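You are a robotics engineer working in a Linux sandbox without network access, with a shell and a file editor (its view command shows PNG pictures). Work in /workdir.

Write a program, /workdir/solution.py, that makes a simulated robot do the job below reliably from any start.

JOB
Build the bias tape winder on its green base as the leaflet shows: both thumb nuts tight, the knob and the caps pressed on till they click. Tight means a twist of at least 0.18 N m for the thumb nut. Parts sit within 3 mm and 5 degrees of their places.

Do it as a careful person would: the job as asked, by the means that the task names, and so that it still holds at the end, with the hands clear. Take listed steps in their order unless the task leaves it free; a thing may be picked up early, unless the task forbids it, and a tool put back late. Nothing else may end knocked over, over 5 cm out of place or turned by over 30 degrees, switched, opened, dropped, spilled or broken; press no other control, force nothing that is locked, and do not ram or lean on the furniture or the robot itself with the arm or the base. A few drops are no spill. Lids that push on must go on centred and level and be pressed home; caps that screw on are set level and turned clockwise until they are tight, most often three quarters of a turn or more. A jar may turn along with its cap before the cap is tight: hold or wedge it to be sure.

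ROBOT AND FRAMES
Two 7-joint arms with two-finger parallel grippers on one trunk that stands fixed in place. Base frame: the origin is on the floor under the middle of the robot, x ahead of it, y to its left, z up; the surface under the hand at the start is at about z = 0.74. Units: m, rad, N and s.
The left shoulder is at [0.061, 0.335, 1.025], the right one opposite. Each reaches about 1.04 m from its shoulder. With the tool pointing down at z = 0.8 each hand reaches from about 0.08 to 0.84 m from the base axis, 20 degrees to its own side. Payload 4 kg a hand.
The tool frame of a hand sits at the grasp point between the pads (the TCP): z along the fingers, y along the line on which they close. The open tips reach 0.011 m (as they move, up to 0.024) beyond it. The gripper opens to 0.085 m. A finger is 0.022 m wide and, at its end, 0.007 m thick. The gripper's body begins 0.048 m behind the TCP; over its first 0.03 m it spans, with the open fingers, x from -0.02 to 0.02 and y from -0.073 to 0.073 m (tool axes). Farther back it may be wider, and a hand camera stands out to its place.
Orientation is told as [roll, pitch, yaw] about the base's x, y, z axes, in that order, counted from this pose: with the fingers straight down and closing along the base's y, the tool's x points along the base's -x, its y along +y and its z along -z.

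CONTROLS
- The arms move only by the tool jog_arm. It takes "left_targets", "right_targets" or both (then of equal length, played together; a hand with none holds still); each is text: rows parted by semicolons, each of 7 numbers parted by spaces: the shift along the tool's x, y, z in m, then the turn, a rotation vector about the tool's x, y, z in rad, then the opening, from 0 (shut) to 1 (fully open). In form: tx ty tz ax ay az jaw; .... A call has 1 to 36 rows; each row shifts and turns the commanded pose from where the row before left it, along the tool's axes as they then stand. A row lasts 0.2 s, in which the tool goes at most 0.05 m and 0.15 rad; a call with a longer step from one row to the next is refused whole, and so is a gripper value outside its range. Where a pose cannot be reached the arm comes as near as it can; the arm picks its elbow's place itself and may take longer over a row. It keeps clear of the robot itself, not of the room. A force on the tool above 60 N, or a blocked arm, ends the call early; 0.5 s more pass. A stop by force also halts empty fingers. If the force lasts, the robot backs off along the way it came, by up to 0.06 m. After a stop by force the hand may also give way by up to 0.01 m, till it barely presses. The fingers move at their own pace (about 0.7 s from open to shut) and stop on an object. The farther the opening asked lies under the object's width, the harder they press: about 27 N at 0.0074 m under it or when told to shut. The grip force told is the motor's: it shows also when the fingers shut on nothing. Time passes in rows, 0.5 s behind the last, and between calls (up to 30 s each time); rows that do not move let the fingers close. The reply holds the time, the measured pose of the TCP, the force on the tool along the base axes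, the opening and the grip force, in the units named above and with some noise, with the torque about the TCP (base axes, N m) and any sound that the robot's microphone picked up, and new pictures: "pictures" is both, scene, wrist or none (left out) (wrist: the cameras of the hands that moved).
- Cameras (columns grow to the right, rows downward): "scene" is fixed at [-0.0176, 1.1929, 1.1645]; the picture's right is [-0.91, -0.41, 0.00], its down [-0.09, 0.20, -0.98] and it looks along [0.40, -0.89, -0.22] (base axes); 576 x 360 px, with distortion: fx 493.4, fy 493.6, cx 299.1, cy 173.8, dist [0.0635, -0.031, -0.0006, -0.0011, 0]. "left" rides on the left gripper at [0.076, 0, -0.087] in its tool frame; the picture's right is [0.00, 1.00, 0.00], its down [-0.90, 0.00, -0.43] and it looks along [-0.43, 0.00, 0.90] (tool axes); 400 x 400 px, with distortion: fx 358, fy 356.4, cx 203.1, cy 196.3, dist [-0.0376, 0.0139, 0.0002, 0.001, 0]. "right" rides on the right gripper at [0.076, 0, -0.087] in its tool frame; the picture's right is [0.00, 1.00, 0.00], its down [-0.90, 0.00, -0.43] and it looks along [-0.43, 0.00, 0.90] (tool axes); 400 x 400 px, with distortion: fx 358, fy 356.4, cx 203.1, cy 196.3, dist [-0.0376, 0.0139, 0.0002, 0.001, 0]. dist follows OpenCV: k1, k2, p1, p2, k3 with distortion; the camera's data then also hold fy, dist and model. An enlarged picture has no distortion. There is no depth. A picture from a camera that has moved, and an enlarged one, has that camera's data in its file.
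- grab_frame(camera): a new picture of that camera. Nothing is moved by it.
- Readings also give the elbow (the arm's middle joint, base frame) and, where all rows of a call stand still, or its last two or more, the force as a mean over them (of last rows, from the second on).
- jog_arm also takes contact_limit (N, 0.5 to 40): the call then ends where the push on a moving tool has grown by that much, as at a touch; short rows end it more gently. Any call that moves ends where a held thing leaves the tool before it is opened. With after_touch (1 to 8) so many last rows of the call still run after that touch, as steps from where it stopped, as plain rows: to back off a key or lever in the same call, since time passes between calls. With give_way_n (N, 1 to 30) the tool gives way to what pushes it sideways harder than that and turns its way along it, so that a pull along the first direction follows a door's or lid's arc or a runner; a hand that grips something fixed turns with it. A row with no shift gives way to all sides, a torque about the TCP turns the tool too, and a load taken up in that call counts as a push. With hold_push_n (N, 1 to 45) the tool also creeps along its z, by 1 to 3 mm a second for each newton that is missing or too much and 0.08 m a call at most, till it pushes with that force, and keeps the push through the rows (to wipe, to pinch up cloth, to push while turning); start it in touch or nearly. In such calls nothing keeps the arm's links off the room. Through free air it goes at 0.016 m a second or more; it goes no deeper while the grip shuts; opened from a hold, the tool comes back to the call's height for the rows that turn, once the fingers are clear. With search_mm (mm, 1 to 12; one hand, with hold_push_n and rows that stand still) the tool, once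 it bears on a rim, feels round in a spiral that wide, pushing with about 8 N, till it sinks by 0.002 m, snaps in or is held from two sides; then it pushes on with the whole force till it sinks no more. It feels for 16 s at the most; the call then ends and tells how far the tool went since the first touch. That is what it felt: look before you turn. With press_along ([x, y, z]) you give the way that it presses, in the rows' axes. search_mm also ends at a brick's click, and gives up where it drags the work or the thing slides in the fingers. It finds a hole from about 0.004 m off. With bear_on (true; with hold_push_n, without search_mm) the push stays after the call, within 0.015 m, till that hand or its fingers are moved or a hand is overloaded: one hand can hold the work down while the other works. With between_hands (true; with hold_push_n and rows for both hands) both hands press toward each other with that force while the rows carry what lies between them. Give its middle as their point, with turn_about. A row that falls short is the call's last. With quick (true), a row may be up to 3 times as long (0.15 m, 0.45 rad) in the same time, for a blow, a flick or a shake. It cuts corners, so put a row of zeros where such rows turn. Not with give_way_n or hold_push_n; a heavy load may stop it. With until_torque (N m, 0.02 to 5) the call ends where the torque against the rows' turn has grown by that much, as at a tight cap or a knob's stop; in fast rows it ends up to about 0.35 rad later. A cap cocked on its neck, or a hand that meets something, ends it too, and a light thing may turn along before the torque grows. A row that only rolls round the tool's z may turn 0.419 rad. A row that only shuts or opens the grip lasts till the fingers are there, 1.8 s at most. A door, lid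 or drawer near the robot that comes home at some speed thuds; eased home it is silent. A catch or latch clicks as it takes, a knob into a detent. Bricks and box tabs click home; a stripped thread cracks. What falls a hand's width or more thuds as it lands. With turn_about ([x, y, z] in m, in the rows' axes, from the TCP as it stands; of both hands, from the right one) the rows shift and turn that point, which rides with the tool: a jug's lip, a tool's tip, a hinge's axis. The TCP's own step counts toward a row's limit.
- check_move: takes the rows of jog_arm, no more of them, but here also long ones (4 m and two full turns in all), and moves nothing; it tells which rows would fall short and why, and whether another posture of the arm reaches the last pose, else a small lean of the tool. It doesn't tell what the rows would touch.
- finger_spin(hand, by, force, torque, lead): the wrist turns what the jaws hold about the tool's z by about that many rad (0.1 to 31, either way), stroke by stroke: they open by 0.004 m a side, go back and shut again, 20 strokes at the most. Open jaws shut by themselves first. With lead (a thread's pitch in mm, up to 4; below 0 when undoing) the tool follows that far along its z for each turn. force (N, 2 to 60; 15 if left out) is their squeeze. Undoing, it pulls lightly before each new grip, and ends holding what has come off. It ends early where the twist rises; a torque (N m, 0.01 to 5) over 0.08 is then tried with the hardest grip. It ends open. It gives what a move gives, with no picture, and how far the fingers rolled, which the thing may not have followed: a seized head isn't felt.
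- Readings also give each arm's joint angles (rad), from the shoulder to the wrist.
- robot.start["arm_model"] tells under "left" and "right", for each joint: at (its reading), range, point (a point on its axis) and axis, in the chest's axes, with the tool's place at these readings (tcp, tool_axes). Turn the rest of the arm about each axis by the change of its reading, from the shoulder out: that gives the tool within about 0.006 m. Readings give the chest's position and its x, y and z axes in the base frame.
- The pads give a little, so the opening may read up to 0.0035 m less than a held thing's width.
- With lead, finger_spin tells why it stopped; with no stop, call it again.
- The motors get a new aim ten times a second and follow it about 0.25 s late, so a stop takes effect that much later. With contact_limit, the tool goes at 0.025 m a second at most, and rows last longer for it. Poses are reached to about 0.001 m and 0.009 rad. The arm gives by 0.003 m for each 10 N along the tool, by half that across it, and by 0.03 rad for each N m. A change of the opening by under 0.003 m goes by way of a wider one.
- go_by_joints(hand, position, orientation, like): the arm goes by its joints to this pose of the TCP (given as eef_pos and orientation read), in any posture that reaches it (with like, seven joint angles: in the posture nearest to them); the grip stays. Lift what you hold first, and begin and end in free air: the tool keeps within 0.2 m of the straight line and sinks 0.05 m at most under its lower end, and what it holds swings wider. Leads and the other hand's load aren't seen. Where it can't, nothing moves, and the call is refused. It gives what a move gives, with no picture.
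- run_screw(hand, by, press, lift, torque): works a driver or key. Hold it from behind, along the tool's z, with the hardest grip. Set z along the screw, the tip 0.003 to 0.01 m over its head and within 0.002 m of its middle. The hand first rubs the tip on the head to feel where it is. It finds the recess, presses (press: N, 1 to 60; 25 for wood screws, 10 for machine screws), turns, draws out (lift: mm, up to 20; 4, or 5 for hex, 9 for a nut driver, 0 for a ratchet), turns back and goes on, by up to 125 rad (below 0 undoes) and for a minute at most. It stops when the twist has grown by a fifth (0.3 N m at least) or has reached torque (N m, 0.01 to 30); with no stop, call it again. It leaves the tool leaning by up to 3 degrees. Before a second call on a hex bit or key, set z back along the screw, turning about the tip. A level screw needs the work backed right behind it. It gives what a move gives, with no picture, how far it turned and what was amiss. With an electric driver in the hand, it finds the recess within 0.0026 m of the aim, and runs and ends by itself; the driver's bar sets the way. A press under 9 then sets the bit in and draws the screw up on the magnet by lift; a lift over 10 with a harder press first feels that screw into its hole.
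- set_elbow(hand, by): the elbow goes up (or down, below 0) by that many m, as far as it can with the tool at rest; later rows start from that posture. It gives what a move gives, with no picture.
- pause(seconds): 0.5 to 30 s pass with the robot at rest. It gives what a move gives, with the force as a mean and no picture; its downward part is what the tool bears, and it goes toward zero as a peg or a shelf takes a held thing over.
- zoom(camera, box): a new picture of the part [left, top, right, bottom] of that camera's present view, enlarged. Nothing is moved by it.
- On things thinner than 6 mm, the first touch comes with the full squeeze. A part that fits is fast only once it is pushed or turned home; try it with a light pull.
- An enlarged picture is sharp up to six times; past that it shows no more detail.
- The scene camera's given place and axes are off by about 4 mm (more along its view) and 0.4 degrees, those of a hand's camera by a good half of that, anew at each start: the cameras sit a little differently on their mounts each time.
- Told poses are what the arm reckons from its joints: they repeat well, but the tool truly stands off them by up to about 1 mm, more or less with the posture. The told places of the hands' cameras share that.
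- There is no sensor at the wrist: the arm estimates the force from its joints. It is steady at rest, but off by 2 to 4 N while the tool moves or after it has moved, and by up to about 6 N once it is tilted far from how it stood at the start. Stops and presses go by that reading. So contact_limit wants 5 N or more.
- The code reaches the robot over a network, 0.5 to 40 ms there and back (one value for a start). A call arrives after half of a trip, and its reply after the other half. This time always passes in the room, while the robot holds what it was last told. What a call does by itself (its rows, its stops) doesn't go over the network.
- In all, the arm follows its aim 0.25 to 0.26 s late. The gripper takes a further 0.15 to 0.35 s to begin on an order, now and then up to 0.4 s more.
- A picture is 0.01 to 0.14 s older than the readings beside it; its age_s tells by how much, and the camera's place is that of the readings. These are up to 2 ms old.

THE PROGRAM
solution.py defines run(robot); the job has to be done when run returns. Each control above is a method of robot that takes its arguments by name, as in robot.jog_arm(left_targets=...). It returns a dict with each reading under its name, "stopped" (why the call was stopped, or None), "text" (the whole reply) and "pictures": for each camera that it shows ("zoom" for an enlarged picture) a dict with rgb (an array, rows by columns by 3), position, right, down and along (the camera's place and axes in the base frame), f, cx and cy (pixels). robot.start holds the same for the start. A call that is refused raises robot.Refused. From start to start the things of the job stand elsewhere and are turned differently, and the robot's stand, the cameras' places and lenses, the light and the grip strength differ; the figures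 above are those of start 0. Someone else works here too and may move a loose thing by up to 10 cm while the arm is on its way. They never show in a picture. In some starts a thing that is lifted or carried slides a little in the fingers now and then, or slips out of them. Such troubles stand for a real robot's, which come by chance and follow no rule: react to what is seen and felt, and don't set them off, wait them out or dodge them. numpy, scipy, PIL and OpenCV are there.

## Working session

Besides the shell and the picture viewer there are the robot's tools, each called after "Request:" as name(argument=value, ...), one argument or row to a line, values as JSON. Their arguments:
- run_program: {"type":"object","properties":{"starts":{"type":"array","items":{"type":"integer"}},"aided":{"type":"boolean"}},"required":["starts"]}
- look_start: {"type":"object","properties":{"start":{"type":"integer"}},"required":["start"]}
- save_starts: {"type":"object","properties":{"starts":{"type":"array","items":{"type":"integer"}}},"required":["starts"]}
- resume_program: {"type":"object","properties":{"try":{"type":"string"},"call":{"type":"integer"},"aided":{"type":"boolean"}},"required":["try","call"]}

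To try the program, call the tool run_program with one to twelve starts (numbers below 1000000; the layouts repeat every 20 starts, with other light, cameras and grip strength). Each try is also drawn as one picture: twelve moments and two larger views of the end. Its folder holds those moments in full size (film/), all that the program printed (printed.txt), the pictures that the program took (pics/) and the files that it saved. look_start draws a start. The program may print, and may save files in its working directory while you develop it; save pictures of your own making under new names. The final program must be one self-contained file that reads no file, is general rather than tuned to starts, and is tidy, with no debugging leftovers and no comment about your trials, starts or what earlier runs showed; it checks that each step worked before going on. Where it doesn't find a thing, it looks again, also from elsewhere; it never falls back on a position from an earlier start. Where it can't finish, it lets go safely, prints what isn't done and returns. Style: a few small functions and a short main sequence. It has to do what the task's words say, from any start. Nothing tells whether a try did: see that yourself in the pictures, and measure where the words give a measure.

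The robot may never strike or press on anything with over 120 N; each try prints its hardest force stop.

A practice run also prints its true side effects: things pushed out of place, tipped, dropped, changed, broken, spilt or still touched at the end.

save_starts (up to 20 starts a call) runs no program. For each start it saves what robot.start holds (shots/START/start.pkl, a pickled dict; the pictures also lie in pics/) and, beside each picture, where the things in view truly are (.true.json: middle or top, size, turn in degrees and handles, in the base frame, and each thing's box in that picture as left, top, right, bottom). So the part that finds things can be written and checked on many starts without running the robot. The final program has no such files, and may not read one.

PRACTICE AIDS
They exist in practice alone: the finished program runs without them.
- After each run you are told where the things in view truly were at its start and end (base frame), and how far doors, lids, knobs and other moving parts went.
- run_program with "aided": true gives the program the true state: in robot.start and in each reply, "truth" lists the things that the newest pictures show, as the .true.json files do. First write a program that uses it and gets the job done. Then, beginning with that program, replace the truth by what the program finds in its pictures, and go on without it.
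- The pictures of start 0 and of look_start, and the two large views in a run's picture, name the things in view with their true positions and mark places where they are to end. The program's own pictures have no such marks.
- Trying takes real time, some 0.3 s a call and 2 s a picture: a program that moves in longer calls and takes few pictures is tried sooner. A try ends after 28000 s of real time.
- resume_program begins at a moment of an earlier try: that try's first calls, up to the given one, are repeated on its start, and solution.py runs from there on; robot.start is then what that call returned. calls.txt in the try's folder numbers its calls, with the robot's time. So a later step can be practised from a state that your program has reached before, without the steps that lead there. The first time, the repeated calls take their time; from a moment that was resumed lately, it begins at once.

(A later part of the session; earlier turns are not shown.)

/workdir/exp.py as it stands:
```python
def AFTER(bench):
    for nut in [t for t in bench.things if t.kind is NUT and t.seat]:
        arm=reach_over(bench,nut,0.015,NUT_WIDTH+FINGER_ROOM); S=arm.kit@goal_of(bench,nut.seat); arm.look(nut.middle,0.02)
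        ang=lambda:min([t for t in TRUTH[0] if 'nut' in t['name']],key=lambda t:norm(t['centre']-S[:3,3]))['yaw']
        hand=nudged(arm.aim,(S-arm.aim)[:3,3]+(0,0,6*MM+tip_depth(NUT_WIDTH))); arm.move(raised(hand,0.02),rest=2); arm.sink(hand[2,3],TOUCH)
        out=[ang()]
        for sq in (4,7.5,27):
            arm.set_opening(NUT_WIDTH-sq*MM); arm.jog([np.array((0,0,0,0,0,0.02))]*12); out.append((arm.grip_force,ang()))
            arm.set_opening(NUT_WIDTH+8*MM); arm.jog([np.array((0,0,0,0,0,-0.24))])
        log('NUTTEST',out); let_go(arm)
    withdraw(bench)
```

```bash
cd /workdir && wc -l src/*.py hooks.py exp.py && cat src/p0*.py src/p1*.py
```

```text
   83 src/p0_head.py
  166 src/p1_shapes.py
  186 src/p2_vision.py
  108 src/p3_parts.py
  148 src/p4_find.py
  188 src/p5_arm.py
  166 src/p6_plan.py
  422 src/p7_task.py
   97 hooks.py
   11 exp.py
 1575 total
"""Builds the bias tape winder on its green base, in the order of the leaflet.

Every part has a small shape model. Fitting its edges to the hand cameras' pictures tells
where it lies, how it sits in the fingers and whether it has gone to its place.
Poses are 4 x 4 matrices. Lengths are in m, except in the shape tables, which are in mm.
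"""
import re
from dataclasses import dataclass
from functools import cached_property
from itertools import islice, product

import cv2
import numpy as np
from numpy.linalg import inv, norm
from scipy.spatial.transform import Rotation

MM = 0.001
TURN = 2 * np.pi
TABLE_Z = 0.74
BASE_Z = TABLE_Z + 0.014


class Trouble(Exception):
    """A step did not work out."""


class Lost(Exception):
    """A part is not where it was thought to be."""


# ---------------------------------------------------------------- poses

def pose(x=0.0, y=0.0, z=0.0, roll=0.0, pitch=0.0, yaw=0.0):
    matrix = np.eye(4)
    matrix[:3, :3] = Rotation.from_euler("xyz", [roll, pitch, yaw]).as_matrix()
    matrix[:3, 3] = x, y, z
    return matrix


def apply(matrix, points):
    return np.asarray(points, float) @ matrix[:3, :3].T + matrix[:3, 3]


def nudged(matrix, shift=(0, 0, 0), turn=(0, 0, 0)):
    """The pose shifted, and turned about its own origin, both along the outer axes."""
    result = matrix.copy()
    result[:3, :3] = Rotation.from_rotvec(turn).as_matrix() @ matrix[:3, :3]
    result[:3, 3] += shift
    return result


def raised(matrix, by):
    return nudged(matrix, (0, 0, by))


def at_height(matrix, z):
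    return raised(matrix, z - matrix[2, 3])


def yaw_of(matrix):
    return np.arctan2(matrix[1, 0], matrix[0, 0])


def tilt_of(matrix):
    return np.arccos(np.clip(matrix[2, 2], -1, 1))


def turn_of(matrix):
    return Rotation.from_matrix(matrix[:3, :3]).as_rotvec()


def apart(a, b):
    return norm(a[:3, 3] - b[:3, 3])


def wrapped(angle, period=TURN):
    return (angle + period / 2) % period - period / 2


def unit(vectors):
    return vectors / (norm(vectors, axis=-1, keepdims=True) + 1e-12)


# ---------------------------------------------------------------- shapes

def polygon(corners):
    angles = np.arange(corners) * TURN / corners
    return np.c_[np.cos(angles), np.sin(angles)]


def toothed(teeth):
    """The outline of a module 3 gear with a tooth on its x axis."""
    flank = np.array([-3.7 - 2.3j, -1.6 - 2.05j, 0 - 1.85j, 2.4 - 0.8j]) + 1.5 * teeth
    rim = np.outer(np.exp(1j * TURN * np.arange(teeth) / teeth), np.r_[flank, flank[::-1].conj()]).ravel()
    return np.c_[rim.real, rim.imag]


def link(x0, radius0, x1, radius1):
    """The outline round two discs on the x axis."""
    ends = np.r_[polygon(16) * radius0 + (x0, 0), polygon(16) * radius1 + (x1, 0)]
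    return cv2.convexHull(ends.astype(np.float32))[:, 0].astype(float)


def spread(loop, count):
    """Evenly spaced points on a closed line, and the line's direction at each."""
    sides = np.roll(loop, -1, axis=0) - loop
    starts = np.r_[0, np.cumsum(norm(sides, axis=1))]
    way = (np.arange(count) + 0.5) * starts[-1] / count
    side = np.searchsorted(starts, way) - 1
    along = unit(sides[side])
    return loop[side] + along * (way - starts[side])[:, None], along


class Loft:
    """A solid or a hole: an outline that is scaled by a profile of (scale, z), from the foot up."""

    def __init__(self, outline, profile, at=(0, 0), hole=False):
        self.scales, self.heights = np.array(profile, float).T * MM
        self.at, self.hole = np.array(at) * MM, hole
        self.rings = np.array([np.c_[outline * scale + self.at, np.full(len(outline), z)]
                               for scale, z in zip(self.scales, self.heights)])
        self.low, self.high = self.rings.min((0, 1)) - MM, self.rings.max((0, 1)) + MM
        rim = spread(outline, 2000)[0]
        self.radii = np.interp(np.linspace(-np.pi, np.pi, 1441), np.arctan2(rim[:, 1], rim[:, 0]),
                               norm(rim, axis=1), period=TURN)

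    def holds(self, points, margin):
        """Which points lie more than margin inside."""
        result = np.all((points > self.low) & (points < self.high), axis=-1)
        flat, z = points[result][:, :2] - self.at, points[result][:, 2]
        scales = [np.interp(z + side * margin, self.heights, self.scales, -1, -1) for side in (-1, 1)]
        scale = np.minimum(*scales) if margin > 0 else np.maximum(*scales)
        radius = self.radii[np.rint(np.arctan2(flat[:, 1], flat[:, 0]) * 1440 / TURN).astype(int) + 720]
        result[result] = norm(flat, axis=1) < radius * scale - margin
        return result

    def rims(self):
        for ring in self.rings:
            length = norm(np.roll(ring, 1, axis=0) - ring, axis=1).sum()
            yield spread(ring, int(np.clip(length / (1.5 * MM), 20, 201)))

    def flanks(self, eye):
        """Points and directions on the lines where the side turns away from the eye."""
        for foot, top in zip(self.rings, self.rings[1:]):
            count = int((top[0, 2] - foot[0, 2]) / (1.5 * MM))
            facing = (np.cross(np.roll(foot, -1, axis=0) - foot, top - foot) * (eye - foot)).sum(1) > 0
            for i in np.flatnonzero(facing != np.roll(facing, 1)) if count else ():
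                steps = (np.arange(count)[:, None] + 0.5) / count
                yield foot[i] + steps * (top[i] - foot[i]), np.tile(unit(top[i] - foot[i]), (count, 1))


class Shape:
    """Solids less holes. A part's origin is in the middle of its foot."""

    RAY = np.r_[np.geomspace(0.6, 30, 30), np.arange(34, 130, 4)] * MM

    def __init__(self, *lofts):
        self.lofts = sorted(lofts, key=lambda loft: loft.hole)
        self.rims = [rim for loft in lofts for rim in loft.rims()]
        self.corners = np.concatenate([points for points, _ in self.rims])
        self.low, self.high = self.corners.min(0), self.corners.max(0)
        self.box = np.c_[self.low, self.high][None]
        self.middle, self.size = (self.low + self.high) / 2, self.high - self.low
        self.radius = norm(self.corners - self.middle, axis=1).max()
        grid = np.random.default_rng(0).uniform(self.low, self.high, (3000, 3))
        self.body = grid[self.holds(grid, 0.5 * MM)][:300]
        walls = [np.linspace(foot, top, int((top - foot)[0, 2] / (4 * MM)) + 1).reshape(-1, 3)
                 for loft in lofts for foot, top in zip(loft.rings, loft.rings[1:])]
        cloud = np.concatenate([self.corners, *walls])
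        self.cloud = cloud[np.unique(cloud // (4 * MM), axis=0, return_index=True)[1]]

    def holds(self, points, margin=0.2 * MM):
        inside = np.zeros(points.shape[:-1], bool)
        for loft in self.lofts:
            inside = inside & ~loft.holds(points, -margin) if loft.hole else inside | loft.holds(points, margin)
        return inside

    def hides(self, points, eye):
        rays = points[:, None] + unit(eye - points)[:, None] * self.RAY[:, None]
        return self.holds(rays).any(1)

    def edges(self, eye):
        """Points and directions on the edges that the eye sees."""
        lines = self.rims + [line for loft in self.lofts for line in loft.flanks(eye)]
        points, along = map(np.concatenate, zip(*lines))
        seen = ~self.hides(points, eye) & ~self.holds(points)
        return points[seen], along[seen]


ROUND = polygon(48)
SQUARE = np.array([(1, 1), (-1, 1), (-1, -1), (1, -1)], float)


def turned(*profile, at=(0, 0)):
    return Loft(ROUND, profile, at)


def bore(radius, top, chamfer=0.0, at=(0, 0), outline=ROUND):
    mouth = [(radius, top - chamfer)] if chamfer else []
    return Loft(outline, [(radius, 0), *mouth, (radius + chamfer, top)], at, hole=True)


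def block(x, y, z):
    """A box between the given limits."""
    return Loft(SQUARE * (np.ptp(x) / 2, np.ptp(y) / 2), [(1, z[0]), (1, z[1])], (np.mean(x), np.mean(y)))


def gear(teeth, *hub):
    return Shape(Loft(toothed(teeth), [(1, 0), (1, 10)]), *hub)


def pin(radius, top, at, foot=0):
    return turned((radius, foot), (radius, top - 1.5), (radius - 1, top), at=at)


SQUARE_HUB = turned((11.9, 10), (11.9, 32.6)), Loft(SQUARE, [(8.3, 33), (8.3, 43.5), (6.8, 45)]), bore(5.25, 45)
STUDS, STUD_TOP = [(-142.6, 0), (142.2, 0)], 55.3
SHAFTS, SHAFT_TOPS = [(-67.8, 0), (8.1, 0), (60.1, 0)], (67.3, 45.3, 99.3)
POST, POST_TOP = (107.1, -44), 76.2
CRANK_PIN = (44, 0)

SHAPES = {
    "base": Shape(Loft(SQUARE * (167, 55.6), [(1, -13), (1, -1.2)], at=(0, -6)),
                  *[pin(3.9, STUD_TOP, at) for at in STUDS], *[pin(4.95, top, at) for at, top in zip(SHAFTS, SHAFT_TOPS)],
                  turned((6.9, 0), (6.9, 40.5), at=POST), pin(3, POST_TOP, POST, foot=41),
                  *[turned((3.95, 0), (3.95, 1.6), at=at) for at in product((-155.2, 155.2), (-50, 38))]),
    "leaflet": Shape(*[block((-215, 215), (0.58 * z - 2, 160), (z, z + 20)) for z in range(0, 260, 20)]),
    "furniture": Shape(block((500, 560), (-10, 330), (95, 130)), block((-540, -480), (-200, 400), (40, 70))),
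    "square hub": Shape(*SQUARE_HUB),
    "thrust collar": Shape(turned((10, 0.5), (10, 9.5), (9.5, 10)), bore(5.35, 10, 0.65)),
    "large gear": gear(28, *SQUARE_HUB),
    "idler gear": gear(22, turned((11.9, 10), (11.9, 21.6), (11.5, 22)), bore(5.25, 22)),
    "small gear": gear(12, *SQUARE_HUB),
    "bridge pillar": Shape(turned((9, 0.4), (9, 32.6), (8.6, 33)), bore(4.35, 33, 0.65)),
    "bridge plate": Shape(Loft(link(-138.5, 19, 138.5, 19), [(1, 0), (1, 8)]),
                          *[bore(radius, 8, at=at) for radius, at in zip((4.3, 4.3, 12.4, 5.6, 12.4), STUDS + SHAFTS)]),
    "thumb nut": Shape(turned((8.4, 0), (8.4, 6), (13.1, 6), (13.7, 7), (13.7, 15), (13, 16)), bore(4.3, 16, 0.7)),
    "guide roller": Shape(turned((9.5, 0), (9.5, 2.9), (8, 4.7), (8, 27.3), (9.5, 29.1), (9.5, 32)), bore(3.3, 32, 0.5)),
    "crank arm": Shape(Loft(link(0, 17, 44, 10), [(1, 0), (1, 12.8)]), bore(8.7, 12.8, outline=SQUARE),
                       pin(3.95, 33, CRANK_PIN, foot=12.8)),
    "lower reel flange": Shape(turned((45, 0), (45, 3.5), (16.4, 3.5), (16.4, 14.5), (14.9, 16)),
                               bore(8.7, 16, outline=SQUARE)),
    "reel core": Shape(turned((20.3, 0.4), (20.3, 24.6), (19.9, 25)), bore(16.9, 25, 0.65)),
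    "upper reel flange": Shape(turned((45, 0), (45, 3.5), (11, 3.5), (11, 15.5), (10.5, 16)), bore(5.3, 16, 0.5)),
    "knob": Shape(turned((9.4, 0), (10.6, 3.5), (11.6, 30), (9, 35)), bore(4.5, 20)),
    "cap": Shape(turned((10, 0), (10.9, 1.2), (10.9, 12), (7.9, 16)), bore(5.4, 11)),
}
```

```bash
cd /workdir && cat src/p2*.py src/p3*.py
```

```text
# ---------------------------------------------------------------- pictures

class View:
    """An enlarged picture, the pose of its camera, and the (shape, pose) of what may block it."""

    def __init__(self, picture, told, mount, screens=()):
        self.told, self.camera, self.screens = told, told @ mount, list(screens)
        self.f, self.centre = picture["f"], np.array([picture["cx"], picture["cy"]])
        self.rgb = picture["rgb"]
        self.tones, self.grains = np.log(self.rgb.astype(np.float32) + 20), {}

    def pixels(self, points):
        local = apply(inv(self.camera), points)
        return local[..., :2] / np.maximum(local[..., 2:], 0.01) * self.f + self.centre

    def on_level(self, pixels, z):
        """Where the rays through the pixels meet the level plane at z."""
        flat = (pixels - self.centre) / self.f
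        rays = flat @ self.camera[:3, :2].T + self.camera[:3, 2]
        return self.camera[:3, 3] + rays * (z - self.camera[2, 3]) / np.minimum(rays[..., 2:], -0.01)

    def pixel_size(self, point):
        return apply(inv(self.camera), point)[2] / self.f

    @staticmethod
    def sample(image, pixels):
        return cv2.remap(image, pixels.astype(np.float32), None, cv2.INTER_LINEAR, borderMode=cv2.BORDER_REPLICATE)

    def sees(self, points):
        pixels = self.pixels(points)
        seen = np.all((pixels > 2) & (pixels < np.array(self.rgb.shape[1::-1]) - 3), axis=1)
        for shape, place in self.screens:
            back = inv(place)
            seen[seen] = ~shape.hides(apply(back, points[seen]), apply(back, self.camera[:3, 3]))
        return seen

    def edges(self, shape, place):
        """The shape's edge points in view, with the directions along and across each edge."""
        eye = self.camera[:3, 3]
        points, along = shape.edges(apply(inv(place), eye))
        points, along = apply(place, points), along @ place[:3, :3].T
        seen = self.sees(points)
        return points[seen], along[seen], unit(np.cross(along, points - eye))[seen]

    @cached_property
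    def tints(self):
        """Brightness, redness and blueness of each pixel, counted from the commonest warm tint: the table's."""
        tints = cv2.transform(cv2.GaussianBlur(self.tones, (0, 0), 1), np.array([[1 / 3] * 3, [1, -1, 0], [0, -1, 1]]))
        some = tints[::14, ::14].reshape(-1, 3)
        warmth = some[:, 1] - some[:, 2]
        warm = some[warmth >= np.median(warmth)]
        alike = np.exp(-(((warm[:, None] - warm) / (0.3, 0.04, 0.07)) ** 2).sum(2))
        return tints - np.average(warm, axis=0, weights=alike[alike.sum(1).argmax()]).astype(np.float32)

    def grain(self, blur):
        """The edge in each pixel, as a vector at twice its angle, in units of the picture's noise."""
        blur = round(max(blur, 0.8), 1)
        if blur not in self.grains:
            tones = cv2.GaussianBlur(self.tones, (0, 0), blur)
            dx, dy = cv2.Scharr(tones, -1, 1, 0), cv2.Scharr(tones, -1, 0, 1)
            parts = [cv2.transform(part, np.ones((1, 3))) for part in (dx * dx - dy * dy, 2 * dx * dy)]
            self.grains[blur] = cv2.merge(parts) / (np.median(cv2.magnitude(*parts)[::3, ::3]) + 1e-6)
        return self.grains[blur]

    def normals(self, points, along):
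        """The directions that the grain has on edges that run along these lines."""
        way = unit(self.pixels(points + along * 0.1 * MM) - self.pixels(points))
        return np.c_[way[:, 1] ** 2 - way[:, 0] ** 2, -2 * way[:, 0] * way[:, 1]][:, None]

    def edge_offsets(self, points, along, across, span):
        """How far across from each point the picture has an edge, and how clear it is (0 to 1)."""
        pixel = self.pixel_size(points.mean(0))
        span = max(span, 1.2 * pixel)
        offsets = np.linspace(-2.5, 2.5, 31) * span
        grain = self.sample(self.grain(span / pixel / 4), self.pixels(points[:, None] + across[:, None] * offsets[:, None]))
        slope = np.sqrt(np.maximum(3 * (grain * self.normals(points, along)).sum(2) - 2 * norm(grain, axis=2), 0))
        left, mid, right = slope[:, :-2], slope[:, 1:-1], slope[:, 2:]
        clear = mid ** 2 / (mid ** 2 + 3 * mid + 30) * ((mid >= left) & (mid > right))
        best = np.arange(len(points)), np.argmax(clear * np.exp(-0.5 * (offsets[1:-1] / span) ** 2), axis=1)
        near = np.exp(-0.5 * ((offsets - offsets[1:-1][best[1], None]) / max(1.5 * pixel, span / 3)) ** 2) * slope ** 4
        return near @ offsets / (near.sum(1) + 1e-9), clear[best]

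    def evidence(self, shape, place, shifts=np.zeros((1, 3)), tolerance=0.25 * MM):
        """How well the shape's edges show (0 to 1) for each shift of its pose, and how many edge points are in view."""
        points, along, _ = self.edges(shape, place)
        count = len(points)
        if count < 12:
            return np.zeros(len(shifts)), count
        points, along = points[::count // 250 + 1], along[::count // 250 + 1]
        middle = points.mean(0)
        pixels = self.pixels(points)[:, None] + self.pixels(middle + shifts) - self.pixels(middle)
        grain = self.sample(self.grain(tolerance / self.pixel_size(middle)), pixels)
        size = cv2.magnitude(*cv2.split(grain))
        return (np.maximum(2 * (grain * self.normals(points, along)).sum(2) - size, 0) / (size + 20)).mean(0), count

    def agreement(self, shape, place):
        return self.evidence(shape, place)[0][0]

    def support(self, shape, place, *options):
        """How many edge points show, beyond what shows by chance."""
        shares, count = self.evidence(shape, place, *options)
        return (shares - 0.25) * count


def level_shifts(reach, pitch):
    steps = np.arange(-int(reach / pitch), int(reach / pitch) + 1) * pitch
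    return np.array([(x, y, 0) for x, y in product(steps, steps) if np.hypot(x, y) <= reach])


def search(view, shape, guesses, reach, pitch=0.7 * MM):
    """The pose that agrees best with the view, among the guesses shifted level by up to reach."""
    shifts = level_shifts(reach, pitch)
    scores = np.array([view.evidence(shape, guess, shifts, pitch * 0.6)[0] for guess in guesses])
    guess, shift = np.unravel_index(scores.argmax(), scores.shape)
    return nudged(guesses[guess], shifts[shift])


def triangulate(views, shape, guesses, reach):
    """The guess that the views support best, shifted to where their lines of sight to it meet."""
    shifts = level_shifts(reach, 1.2 * MM)
    scores = np.array([[view.support(shape, guess, shifts, 0.7 * MM) for view in views] for guess in guesses])
    best = scores.max(2).sum(1).argmax()
    eyes = np.array([view.camera[:3, 3] for view in views]) - apply(guesses[best], shape.middle)
    across = [np.eye(3) - np.outer(ray, ray) for ray in unit(shifts[scores[best].argmax(1)] - eyes)]
    return nudged(guesses[best], np.linalg.solve(sum(across), sum(map(np.dot, across, eyes))))


def robust_step(rows, offsets, weights, span, drift, leeway):
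    """The least-squares step that meets the offsets, ignoring outliers and staying within leeway."""
    step = np.zeros(len(leeway))
    for scale in (1.0, 0.6, 0.4, 0.4):
        trust = weights / (1 + ((offsets - rows @ step) / (span * scale)) ** 2) ** 2 / (0.5 * MM) ** 2
        step = np.linalg.solve((rows.T * trust) @ rows + np.diag(leeway ** -2.0),
                               (rows.T * trust) @ offsets - drift / leeway ** 2)
    return step


# Leeways: how far a pose may be shifted along, and turned about, each axis.
ON_LEVEL = np.array([0.01, 0.01, 1e-5, 1e-5, 1e-5, 0.2])
ON_ANY_LEVEL = np.array([0.01, 0.01, 0.01, 1e-5, 1e-5, 0.2])
ANYHOW = np.array([0.01, 0.01, 0.01, 0.2, 0.2, 0.2])
IN_HAND = np.array([0.001, 0.0005, 0.004, 0.002, 0.1, 0.1])
ON_PIN = np.array([0.0005, 0.0005, 0.003, 0.01, 0.01, 0.2])
FROM_AFAR = (2.5, 2, 1.5, 1, 0.7, 0.4, 0.25)  # how far off an edge is looked for, round by round (mm)


def fit(views, shape, guess, leeway=ON_LEVEL, spans=(1.5, 0.8, 0.4, 0.25), frame=np.eye(4)):
    """The pose at which the shape's edges lie on those of the views, within a leeway along the frame's axes."""
    place, axes = guess, frame[:3, :3]
    for span in np.array(spans) * MM:
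        found = []
        for view in views:
            points, along, across = view.edges(shape, place)
            if len(points):
                rows = np.c_[across @ axes, np.cross(points - place[:3, 3], across) @ axes]
                found.append((rows, *view.edge_offsets(points, along, across, span)))
        if found:
            drift = np.r_[(place - guess)[:3, 3] @ axes, turn_of(place @ inv(guess)) @ axes]
            step = robust_step(*map(np.concatenate, zip(*found)), span, drift, leeway)
            place = nudged(place, axes @ step[:3], axes @ step[3:])
    return place


def fit_mount(views, shape, place, spans=(12, 2, 1.5, 1, 0.7, 0.5, 0.4, 0.3)):
    """How the camera truly sits on its mount, and the pose of a shape seen from several sides."""
    mount = np.eye(4)
    leeway = np.r_[ON_LEVEL, [0.002] * 3, [0.004] * 3]
    for span in np.array(spans) * MM:
        found = []
        for view in views:
            view.camera = view.told @ mount
            points, along, across = view.edges(shape, place)
            axes, eye = view.told[:3, :3], view.camera[:3, 3]
            rows = np.c_[across, np.cross(points - place[:3, 3], across),
                         -across @ axes, -np.cross(points - eye, across) @ axes]
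            if span > 5 * MM:
                shift = (search(view, shape, [place], span, 1.2 * MM) - place)[:3, 3]
                found.append((rows, across @ shift, np.full(len(rows), 0.01)))
            elif len(rows):
                found.append((rows, *view.edge_offsets(points, along, across, span)))
        drift = np.r_[np.zeros(6), mount[:3, 3], turn_of(mount)]
        step = robust_step(*map(np.concatenate, zip(*found)), span, drift, leeway)
        place, mount = nudged(place, step[:3], step[3:6]), nudged(mount, step[6:9], step[9:])
    return mount, place


# ---------------------------------------------------------------- the kit

def tint(bright=(-9, 9), red=(-9, 9), blue=(-9, 9)):
    """The lower and upper limits of a tint."""
    return tuple(np.array([bright, red, blue], float).T)


def grey(*bright):
    return tint(bright, (-0.28, -0.04), (0.08, 0.45))


@dataclass
class Handle:
    """Where the fingers can hold a part (mm)."""
    width: float
    tip: float             # height of the fingertips over the part's foot
    waist: float = 0       # height at which they can hold it from the side, if they can
    x: float = 0
    ways: int = 24         # from how many sides
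    cost: float = 0


@dataclass(eq=False)
class Kind:
    name: str
    tints: list = ()
    handles: list = ()
    topples: tuple = ()    # the tilts at which it can lie once it has fallen over (degrees)
    symmetry: int = 0      # how often in a turn it looks the same; 0 if it is round
    reversible: bool = False  # whether it is the same upside down
    teeth: int = 0
    squeeze: float = 10    # how far under its width the fingers are told to go (mm)

    def __post_init__(self):
        self.shape = SHAPES[self.name]


BASE = Kind("base", [tint(red=(-9, -0.28), blue=(0, 0.35))], symmetry=1)
FURNITURE = Kind("furniture")  # beyond the two ends of the table
LEAFLET = Kind("leaflet", [grey(0.1, 9)])
PLATE = Kind("bridge plate", [grey(-0.3, 9)], [Handle(38, 1.5, x=x, ways=2, cost=abs(x) / 20) for x in (0, -20, 20, -40)],
             symmetry=1, reversible=True)
UPPER_FLANGE = Kind("upper reel flange", [grey(0, 9)], [Handle(22, 5.5)])
LOWER_FLANGE = Kind("lower reel flange", [tint(red=(0.2, 9), blue=(-9, 0.08))], [Handle(32.8, 5.5)], symmetry=4)
LARGE_GEAR = Kind("large gear", [grey(-0.3, 9)], [Handle(23.8, 16, 27)], symmetry=4, teeth=28)
IDLER = Kind("idler gear", [tint(red=(-9, -0.25), blue=(0.38, 9))], [Handle(23.8, 12.5)], symmetry=22, teeth=22)
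SMALL_GEAR = Kind("small gear", [tint(red=(-0.2, 0.2), blue=(-9, -0.25))], [Handle(23.8, 22, 27)], (110,), symmetry=4, teeth=12)
CRANK = Kind("crank arm", [grey(-9, 0.1)], [Handle(34, 2, ways=2), Handle(8, 16, 29, CRANK_PIN[0], cost=2)], (90, -90), symmetry=1)
NUT = Kind("thumb nut", [tint(red=(-9, 0.18), blue=(-9, -0.18)), tint((0.33, 9))], [Handle(27.6, 3, 9.5)], (90, 180))
CORE = Kind("reel core", [tint((-9, dark), (-0.08, 0.12), (-0.15, 0.12)) for dark in (-0.2, -0.4, -0.6)],
            [Handle(40.6, 6, 12.5)], (90,), reversible=True, squeeze=2)
KNOB = Kind("knob", [tint(red=(0.08, 0.3), blue=(-0.25, 0.12))], [Handle(22.4, 8, 19)], (87, 180))
PILLAR = Kind("bridge pillar", [tint((-9, -0.45), (-0.28, -0.02), (0.06, 0.45))], [Handle(18, 6, 16.5)], (90,), reversible=True)
ROLLER = Kind("guide roller", [tint(red=(-0.1, 9), blue=(0.42, 9))], [Handle(18, 2, 16)], (90,), reversible=True)
CAP = Kind("cap", [tint(red=(0.25, 9), blue=(0.12, 9))], [Handle(21.8, 3, 7)], (90, 180))
COLLAR = Kind("thrust collar", [grey(-0.8, 9)], [Handle(20, 2, 5)], (90,), reversible=True)

# The surest to tell come first: what has been found is blotted out before the next kind is looked for.
BIG_KINDS = PLATE, UPPER_FLANGE, LOWER_FLANGE, LARGE_GEAR
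SMALL_KINDS = IDLER, CRANK, NUT, SMALL_GEAR, CORE, KNOB, PILLAR, ROLLER, CAP, COLLAR


@dataclass(eq=False)
class Seat:
    """A part's place on the base (mm)."""
    kind: Kind
    at: tuple              # None for the pin of the crank
    foot: float
    gates: tuple           # the tops of the pins that the part goes over
    yaw: float = 0
    driver: Kind = None    # the part that it has to be in step with,
    ratio: float = 1       # and how far it turns with that


SEATS = [
    *[Seat(COLLAR, at, 0, (top,)) for at, top in zip(SHAFTS, SHAFT_TOPS)],
    Seat(LARGE_GEAR, SHAFTS[0], 10, SHAFT_TOPS[:1]),
    Seat(IDLER, SHAFTS[1], 10, SHAFT_TOPS[1:2], TURN / 44, LARGE_GEAR, -28 / 22),
    Seat(SMALL_GEAR, SHAFTS[2], 10, SHAFT_TOPS[2:], 0, IDLER, -22 / 12),
    *[Seat(PILLAR, at, 0, (STUD_TOP,)) for at in STUDS],
    Seat(PLATE, (0, 0), 33, (SHAFT_TOPS[2], STUD_TOP)),
    *[Seat(NUT, at, 41, (STUD_TOP,)) for at in STUDS],
    Seat(ROLLER, POST, 41, (POST_TOP,)),
    Seat(CRANK, SHAFTS[0], 43, SHAFT_TOPS[:1], driver=LARGE_GEAR),
    Seat(LOWER_FLANGE, SHAFTS[2], 43, SHAFT_TOPS[2:], driver=SMALL_GEAR),
    Seat(KNOB, None, 56.5, (76,), driver=CRANK),
    Seat(CORE, SHAFTS[2], 46.5, SHAFT_TOPS[2:]),
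    Seat(UPPER_FLANGE, SHAFTS[2], 71.5, SHAFT_TOPS[2:]),
    Seat(CAP, SHAFTS[0], 57, SHAFT_TOPS[:1]),
    Seat(CAP, SHAFTS[2], 89, SHAFT_TOPS[2:]),
]


@dataclass(eq=False)
class Thing:
    kind: Kind
    place: np.ndarray
    seat: Seat = None      # where it has been mounted

    @property
    def middle(self):
        return apply(self.place, self.kind.shape.middle)

    @property
    def cloud(self):
        return apply(self.place, self.kind.shape.cloud)
```

```bash
cd /workdir && cat src/p4*.py src/p5*.py
```

```text
# ---------------------------------------------------------------- finding things in pictures

TABLE_TOP = (-0.448, -0.197), (0.464, 0.42)  # two corners, in the axes of the base that is screwed to it


def unexplained(view, kit, things):
    """The mask of the pixels that show the table top, or something on it that is none of the things."""
    pixels = np.dstack(np.meshgrid(*map(np.arange, view.rgb.shape[1::-1])))
    area = cv2.inRange(apply(inv(kit), view.on_level(pixels, TABLE_Z))[..., :2], *TABLE_TOP) // 255
    for thing in things:
        for loft in thing.kind.shape.lofts if thing.kind is not FURNITURE else ():
            outline = cv2.convexHull(view.pixels(apply(thing.place, loft.rings.reshape(-1, 3))).astype(np.int32))
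            cv2.polylines(cv2.fillConvexPoly(area, outline, 0), [outline], True, 0, 3)
    return area


def tinted(view, kind, area=1):
    """For each tint of the kind, the mask of the pixels in the area that have it."""
    return [cv2.morphologyEx(cv2.inRange(view.tints, low, high) * area, cv2.MORPH_OPEN, np.ones((3, 3)))
            for low, high in kind.tints]


def stray_edges(view, kit, things):
    """The mask of the edges over the table that belong to none of the things."""
    area = unexplained(view, kit, [thing for thing in things if thing.kind is LEAFLET])
    for thing in things:
        for pixel in view.pixels(view.edges(thing.kind.shape, thing.place)[0]) if thing.kind is not LEAFLET else ():
            cv2.circle(area, np.rint(pixel).astype(int), 4, 0, -1)
    return cv2.morphologyEx(area * (norm(view.grain(0), axis=2) > 60), cv2.MORPH_CLOSE, np.ones((7, 7)))


def patches(view, masks, z):
    """The outlines of the patches in the masks, on the level z."""
    return [view.on_level(outline[:, 0], z) for mask in masks
            for outline in cv2.findContours(mask, cv2.RETR_EXTERNAL, cv2.CHAIN_APPROX_NONE)[0] if len(outline) > 25]


def spins(kind, place):
    """The pose turned about the thing's middle, in fine steps till it looks the same again."""
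    period = TURN / kind.symmetry if kind.symmetry else 0
    count = int(period * kind.shape.size[0] / (10 * MM))
    middle = pose(*kind.shape.middle)
    return [place @ middle @ pose(yaw=step * period / (2 * count + 1)) @ inv(middle) for step in range(-count, count + 1)]


def lying(kind, middle, tilt):
    """The poses of a part with its middle at a point, at one tilt and turned every way."""
    count = 37 if kind.symmetry or tilt % 180 else 1
    return [pose(*middle, np.radians(tilt), 0, step * TURN / count) @ pose(*-kind.shape.middle) for step in range(count)]


def set_on(shape, place, level=TABLE_Z):
    """The pose raised or lowered till the shape rests on the level."""
    return raised(place, level - apply(place, shape.corners)[:, 2].min())


def guesses_from(patch, kind, level, topples):
    """The poses in which a thing of this kind could make the patch. A long thing may show one end only."""
    shape = kind.shape
    (x, y), sides, angle = cv2.minAreaRect(patch[:, :2].astype(np.float32))
    narrowest = shape.size.min() if topples else shape.size[1]
    if not (0.4 * shape.size[0] < max(sides) < 2.2 * shape.radius + 0.012 and 0.55 * narrowest < min(sides)):
        return []
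    from_middle = pose(*-shape.middle[:2])
    if shape.radius < 0.1:
        fallen = [set_on(shape, place) for tilt in topples for place in lying(kind, (x, y, 0), tilt)]
        return spins(kind, pose(x, y, level) @ from_middle) + fallen
    yaw, slack = np.radians(angle + 90 * (sides[1] > sides[0])), (shape.size[0] - max(sides)) / 2
    return [pose(x, y, level, yaw=yaw + flip + twist) @ pose(end * slack) @ from_middle
            for flip in (0, np.pi) for end in (-1, 1) for twist in (-0.02, 0, 0.02)]


def in_phase(view, kind, place):
    """The pose of a gear, turned by whole teeth so that its square hub agrees with the view too."""
    if kind.teeth <= kind.symmetry:
        return place
    most = kind.teeth // kind.symmetry // 2
    phases = [place @ pose(yaw=tooth * TURN / kind.teeth) for tooth in range(-most, most + 1)]
    return search(view, SHAPES["square hub"], phases, 0)


def spot(view, kind, masks, level=TABLE_Z, topples=()):
    """Where the masks may cover a thing of this kind: pairs of agreement and pose."""
    for patch in patches(view, masks, level + kind.shape.body[:, 2].mean()):
        guesses = guesses_from(patch, kind, level, topples)
        if guesses:
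            place = fit([view], kind.shape, search(view, kind.shape, guesses, 10 * MM, 1.1 * MM), spans=(1.2, 0.7))
            yield view.agreement(kind.shape, place), place


def locate(views, part):
    """The pose of a part, however it lies, from close pictures taken from several sides."""
    shape, middle, found = part.kind.shape, pose(*part.kind.shape.middle), []
    for tilt in (0, *part.kind.topples):
        place = part.place
        for reach in (25 * MM, 8 * MM):
            guesses = lying(part.kind, apply(place, shape.middle), tilt)
            place = triangulate(views, shape, guesses if shape.radius < 0.1 else [place, place @ pose(yaw=np.pi)], reach)
        found.append((1.1, fit(views, shape, place, ON_ANY_LEVEL)))
        for step in (8, 6, 5, 4, 3, 2):
            turns = np.r_[np.zeros((1, 3)), np.eye(3), -np.eye(3)] * step * MM / shape.radius
            place = triangulate(views, shape, [place @ nudged(middle, turn=turn) @ inv(middle) for turn in turns], 8 * MM)
        if part.kind.reversible and place[2, 2] < 0:
            place = place @ middle @ pose(roll=np.pi) @ inv(middle)
        found.append((1, fit(views, shape, place, ANYHOW, FROM_AFAR)))
    return max(found, key=lambda pair: pair[0] * sum(view.support(shape, pair[1])[0] for view in views))[1]


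def missing(kind, things):
    return sum(seat.kind is kind for seat in SEATS) - sum(thing.kind is kind for thing in things)


def clashes(part, things):
    """Whether the part would share its room with one of the things."""
    body = apply(part.place, part.kind.shape.body)
    return any(thing.kind.shape.holds(apply(inv(thing.place), body)).mean() > 0.15 for thing in things)


def find_parts(views, kind, kit, things):
    """Adds to the things the parts of this kind that stand upright in the views."""
    found = [pair for view in views for pair in spot(view, kind, tinted(view, kind, unexplained(view, kit, things)))]
    for agreement, place in sorted(found, key=lambda pair: -pair[0]):
        twin = any(thing.kind is kind and apart(thing.place, place) < kind.shape.size[0] for thing in things)
        if missing(kind, things) and agreement > 0.28 and not twin:
            things.append(Thing(kind, place))


def find_leaflet(views, kit, things):
    """Adds the leaflet to the things: its foot is the straight front edge of what is white behind the base."""
    white = [patch for view in views for patch in patches(view, tinted(view, LEAFLET, unexplained(view, kit, things)), TABLE_Z)
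             if norm(np.ptp(patch, axis=0)) > 0.06 and patch[:, 0].min() > kit[0, 3] + 0.1]
    if white:
        edges = []
        for yaw in np.arange(-0.3, 0.3, 0.005) + yaw_of(kit):
            points = apply(pose(yaw=-yaw), np.concatenate(white))
            edges.append((points[points[:, 1] < np.percentile(points[:, 1], 0.3) + 5 * MM], yaw))
        edge, yaw = max(edges, key=lambda pair: len(pair[0]))
        things.append(Thing(LEAFLET, pose(yaw=yaw) @ pose(*(edge.min(0) + edge.max(0)) / 2)))


def identify(views, kit, things):
    for kind in BIG_KINDS:
        find_parts(views, kind, kit, things)
    find_leaflet(views, kit, things)
    for kind in SMALL_KINDS:
        find_parts(views, kind, kit, things)


# ---------------------------------------------------------------- arms
# A hand's pose has its z up along the fingers and its x away from the camera.

FULL_GAP = 0.085
TRAVEL_Z = 0.935
TO_TOOL = np.array([-1, 1, -1, -1, 1, -1])
UPPER_ARM, FOREARM, WRIST = 0.421, 0.314, (0, 0, 0.31)
EASY_JOINTS = np.array([(-2, 2), (0, 1.9), (-1, 1), (0.35, 2.42), (-1.9, 1.9), (0.15, 1.98), (-2.75, 2.75)])
STILL = np.zeros(6)


def tip_depth(gap):
    """How far the fingertips reach beyond the TCP."""
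    return 0.024 - 0.013 * (max(gap, 0) / FULL_GAP) ** 2.2


def finger_boxes(gap):
    """The limits in x, y and z (mm) of boxes round the fingers."""
    inner, tip = gap / 2 / MM, -tip_depth(gap) / MM
    return [((-width, width), np.sort(side * (inner + np.array(across))), tip + np.array(up)) for side in (-1, 1)
            for width, across, up in ((11.5, (0, 8), (-0.5, 38)), (12, (3, 16), (14, 40)), (19, (5, 32), (34, 75)))]


class Arm:
    """One arm, with the pose that it was last told to take (aim) and its last readings."""

    def __init__(self, robot, name):
        self.robot, self.name, self.side = robot, name, 1 if name == "left" else -1
        self.shoulder = np.array([0.061, 0.335 * self.side, 1.025])
        self.sounds = []
        self.note(robot.start)
        self.lose_aim()
        self.opening = min(self.gap, FULL_GAP)
        self.lens = lens = (robot.start["pictures"].get(name) or robot.grab_frame(camera=name)["pictures"][name])
        axes = Rotation.from_matrix(np.c_[lens["right"], lens["down"], lens["along"]])
        self.camera, self.mount = inv(self.pose) @ pose(*lens["position"], *axes.as_euler("xyz")), np.eye(4)
        self.park = self.from_polar(0.42, 0.55 * self.side, 1.03, 0, 0, 0)
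        self.kit = None    # the pose of the base as this arm measures it
        self.held = None   # the pose of a part in the hand
        self.tried = []    # the poses in which the hand has gone for a part

    @property
    def parked(self):
        return apart(self.pose, self.park) < 0.02

    def note(self, reply):
        self.reply = reply
        self.pose = pose(*reply[f"{self.name}_eef_pos"], *reply[f"{self.name}_orientation"])
        self.gap = reply[f"{self.name}_finger_gap"]
        self.grip_force = reply[f"{self.name}_finger_force"]
        self.joints = np.array(reply[f"{self.name}_joint angles"])
        self.sounds += re.findall(r"\w+", " ".join(re.findall("heard:(.*)", reply["text"])))
        return reply

    def lose_aim(self):
        self.aim, self.rests = self.pose, 0

    def track_aim(self):
        """At rest in free air the pose scatters round the aim, so its running mean tells the aim."""
        self.rests = min(self.rests + 1, 5) if apart(self.pose, self.aim) < 2.5 * MM else 1
        self.aim = nudged(self.aim, (self.pose - self.aim)[:3, 3] / self.rests,
                          turn_of(self.pose @ inv(self.aim)) / self.rests)

    def posture(self, hand):
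        """The joint angles for a pose of the hand, with the elbow on top."""
        x, y, z = apply(hand, WRIST) - self.shoulder
        bend = np.arccos(np.clip((x * x + y * y + z * z - UPPER_ARM ** 2 - FOREARM ** 2) / (2 * UPPER_ARM * FOREARM), -1, 1))
        lift = np.arctan2(np.hypot(x, y), z) - np.arctan2(FOREARM * np.sin(bend), UPPER_ARM + FOREARM * np.cos(bend))
        bearing = np.arctan2(y, x)
        wrist = inv(pose(pitch=lift + bend, yaw=bearing)) @ hand @ pose(roll=np.pi)
        return np.array([-self.side * bearing, lift, 0, bend, self.side * np.arctan2(wrist[1, 2], wrist[0, 2]),
                         tilt_of(wrist), self.side * np.arctan2(wrist[2, 1], -wrist[2, 0])])

    def strain(self, hand):
        """Near 0 for an easy pose, over 1 for one that is out of reach."""
        return np.sum(((self.posture(hand) - EASY_JOINTS.mean(1)) / np.ptp(EASY_JOINTS, axis=1) * 2) ** 8)

    def cramped(self, hand):
        """Whether the wrist would come too near the trunk or the other arm in its parking pose."""
        x, y, _ = apply(hand, WRIST)
        return x < 0.2 or 0.52 * x + 0.85 * self.side * y < -0.05

    def easiest(self, hands):
        """Of poses listed by their lean, the one that is easy to reach with little lean."""
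        return hands[min(hands, key=lambda lean: self.strain(aloft(hands[lean])) + 3 * abs(lean))]

    def polar(self, hand):
        """The wrist's radius and bearing from the shoulder; the hand's height, roll, pitch and turn from mid-range."""
        x, y, _ = apply(hand, WRIST) - self.shoulder
        roll, pitch, yaw = Rotation.from_matrix(hand[:3, :3]).as_euler("xyz")
        return np.array([np.hypot(x, y), np.arctan2(y, x), hand[2, 3], roll, pitch, wrapped(yaw - np.arctan2(y, x) - np.pi)])

    def from_polar(self, radius, bearing, z, roll, pitch, twist):
        hand = pose(roll=roll, pitch=pitch, yaw=twist + bearing + np.pi)
        x, y, _ = self.shoulder - apply(hand, WRIST)
        return nudged(hand, (x + radius * np.cos(bearing), y + radius * np.sin(bearing), z))

    def arc(self, source, target, step, turn=0.14):
        """The poses, a row apart, on an arc round the shoulder from the source to the target."""
        start, end = self.polar(source), self.polar(target)
        change = end - start
        angle = norm(change[3:5]) + abs(change[1] + change[5])
        length = norm([change[0], change[1] * max(start[0], end[0]), change[2]])
        length += norm(WRIST) * (norm(change[3:5]) + abs(change[1] + change[5]) * max(norm(start[3:5]), norm(end[3:5])))
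        return [self.from_polar(*p) for p in np.linspace(start, end, int(max(length / step, angle / turn)) + 2)[1:]]

    def rows(self, targets, step):
        way = [self.aim]
        for target in targets:
            way += self.arc(way[-1], target, step)
        moves = [inv(a) @ b for a, b in zip(way, way[1:])]
        return [np.r_[move[:3, 3], turn_of(move)] * TO_TOOL for move in moves]

    def jog(self, rows, **options):
        """Plays rows; tells whether they ran to their end."""
        for first in range(0, len(rows), 36):
            text = "; ".join(" ".join(f"{value:.6f}" for value in (*row, self.opening / FULL_GAP))
                             for row in rows[first:first + 36])
            reply = self.note(self.robot.jog_arm(**{f"{self.name}_targets": text}, **options))
            if reply["stopped"] or "out of reach" in reply["text"]:
                self.lose_aim()
                if self.held is not None and "left the tool" in reply["text"]:
                    raise Lost(f"a part has slipped out of the {self.name} hand")
                return False
        return True

    def move(self, *targets, step=0.045, rest=0, **options):
        """Moves through the targets; tells whether nothing stopped the hand."""
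        done = self.jog(self.rows(targets, step) + [STILL] * rest, **options)
        if done:
            self.aim = targets[-1]
            if rest > 1:
                self.track_aim()
        return done

    def sink(self, z, force):
        """Goes slowly down to the height z, for as long as the force gets the hand any farther."""
        before = np.inf
        while z + 1.5 * MM < self.pose[2, 3] < before - 1.5 * MM:
            before, start, rests = self.pose[2, 3], self.aim, self.rests
            if not self.move(at_height(start, z), step=0.002, contact_limit=force) and "row's line" in self.reply["text"]:
                self.aim, self.rests = at_height(start, self.pose[2, 3]), min(rests, 1)

    def unwind(self, hand):
        """Goes by the joints to a pose in free air, into the posture with the elbow on top."""
        try:
            self.note(self.robot.go_by_joints(hand=self.name, position=hand[:3, 3].tolist(), like=self.posture(hand).tolist(),
                                              orientation=Rotation.from_matrix(hand[:3, :3]).as_euler("xyz").tolist()))
        except self.robot.Refused as refusal:
            raise Trouble(f"the {self.name} hand cannot get there: {refusal}") from None
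        self.lose_aim()

    def travel(self, hand, gap=None):
        """Goes up to the travelling height, across, and down to the pose; the fingers go to gap on the way."""
        if self.aim[2, 3] < TRAVEL_Z - MM:
            self.expect(self.move(aloft(self.aim), step=0.035))
        self.opening = self.opening if gap is None else gap
        arrived = self.move(aloft(hand))
        self.expect(not self.reply["stopped"])
        if not arrived or np.abs(self.joints - self.posture(aloft(hand)))[:5].max() > 1.7:
            self.unwind(aloft(hand, TRAVEL_Z + 0.03))
        self.expect(self.move(hand, step=0.03, rest=2))

    def expect(self, arrived):
        if not arrived:
            raise Trouble(f"the {self.name} hand was stopped on its way")

    def set_opening(self, gap):
        self.opening = np.clip(gap, 0, FULL_GAP)
        self.jog([STILL] * 2)

    def look(self, point=None, radius=1.0, screens=()):
        """An enlarged picture of the ball round point, or the whole picture."""
        lens, corner, half = self.lens, (0, 0), 200
        if point is not None:
            x, y, z = apply(inv(self.pose @ self.camera @ self.mount), point)
            half = int(np.clip(radius * lens["f"] / z, 50, 200))
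            corner = np.clip(np.array([x, y]) / z * lens["f"] + (lens["cx"], lens["cy"]) - half, 0, 400 - 2 * half)
        left, top = map(int, corner)
        reply = self.robot.zoom(camera=self.name, box=[left, top, left + 2 * half, top + 2 * half])
        fingers = Shape(*[block(*box) for box in finger_boxes(self.gap)])
        return View(reply["pictures"]["zoom"], self.pose @ self.camera, self.mount, [(fingers, self.pose), *screens])


def aloft(hand, z=TRAVEL_Z):
    return at_height(hand, max(z, hand[2, 3]))
```

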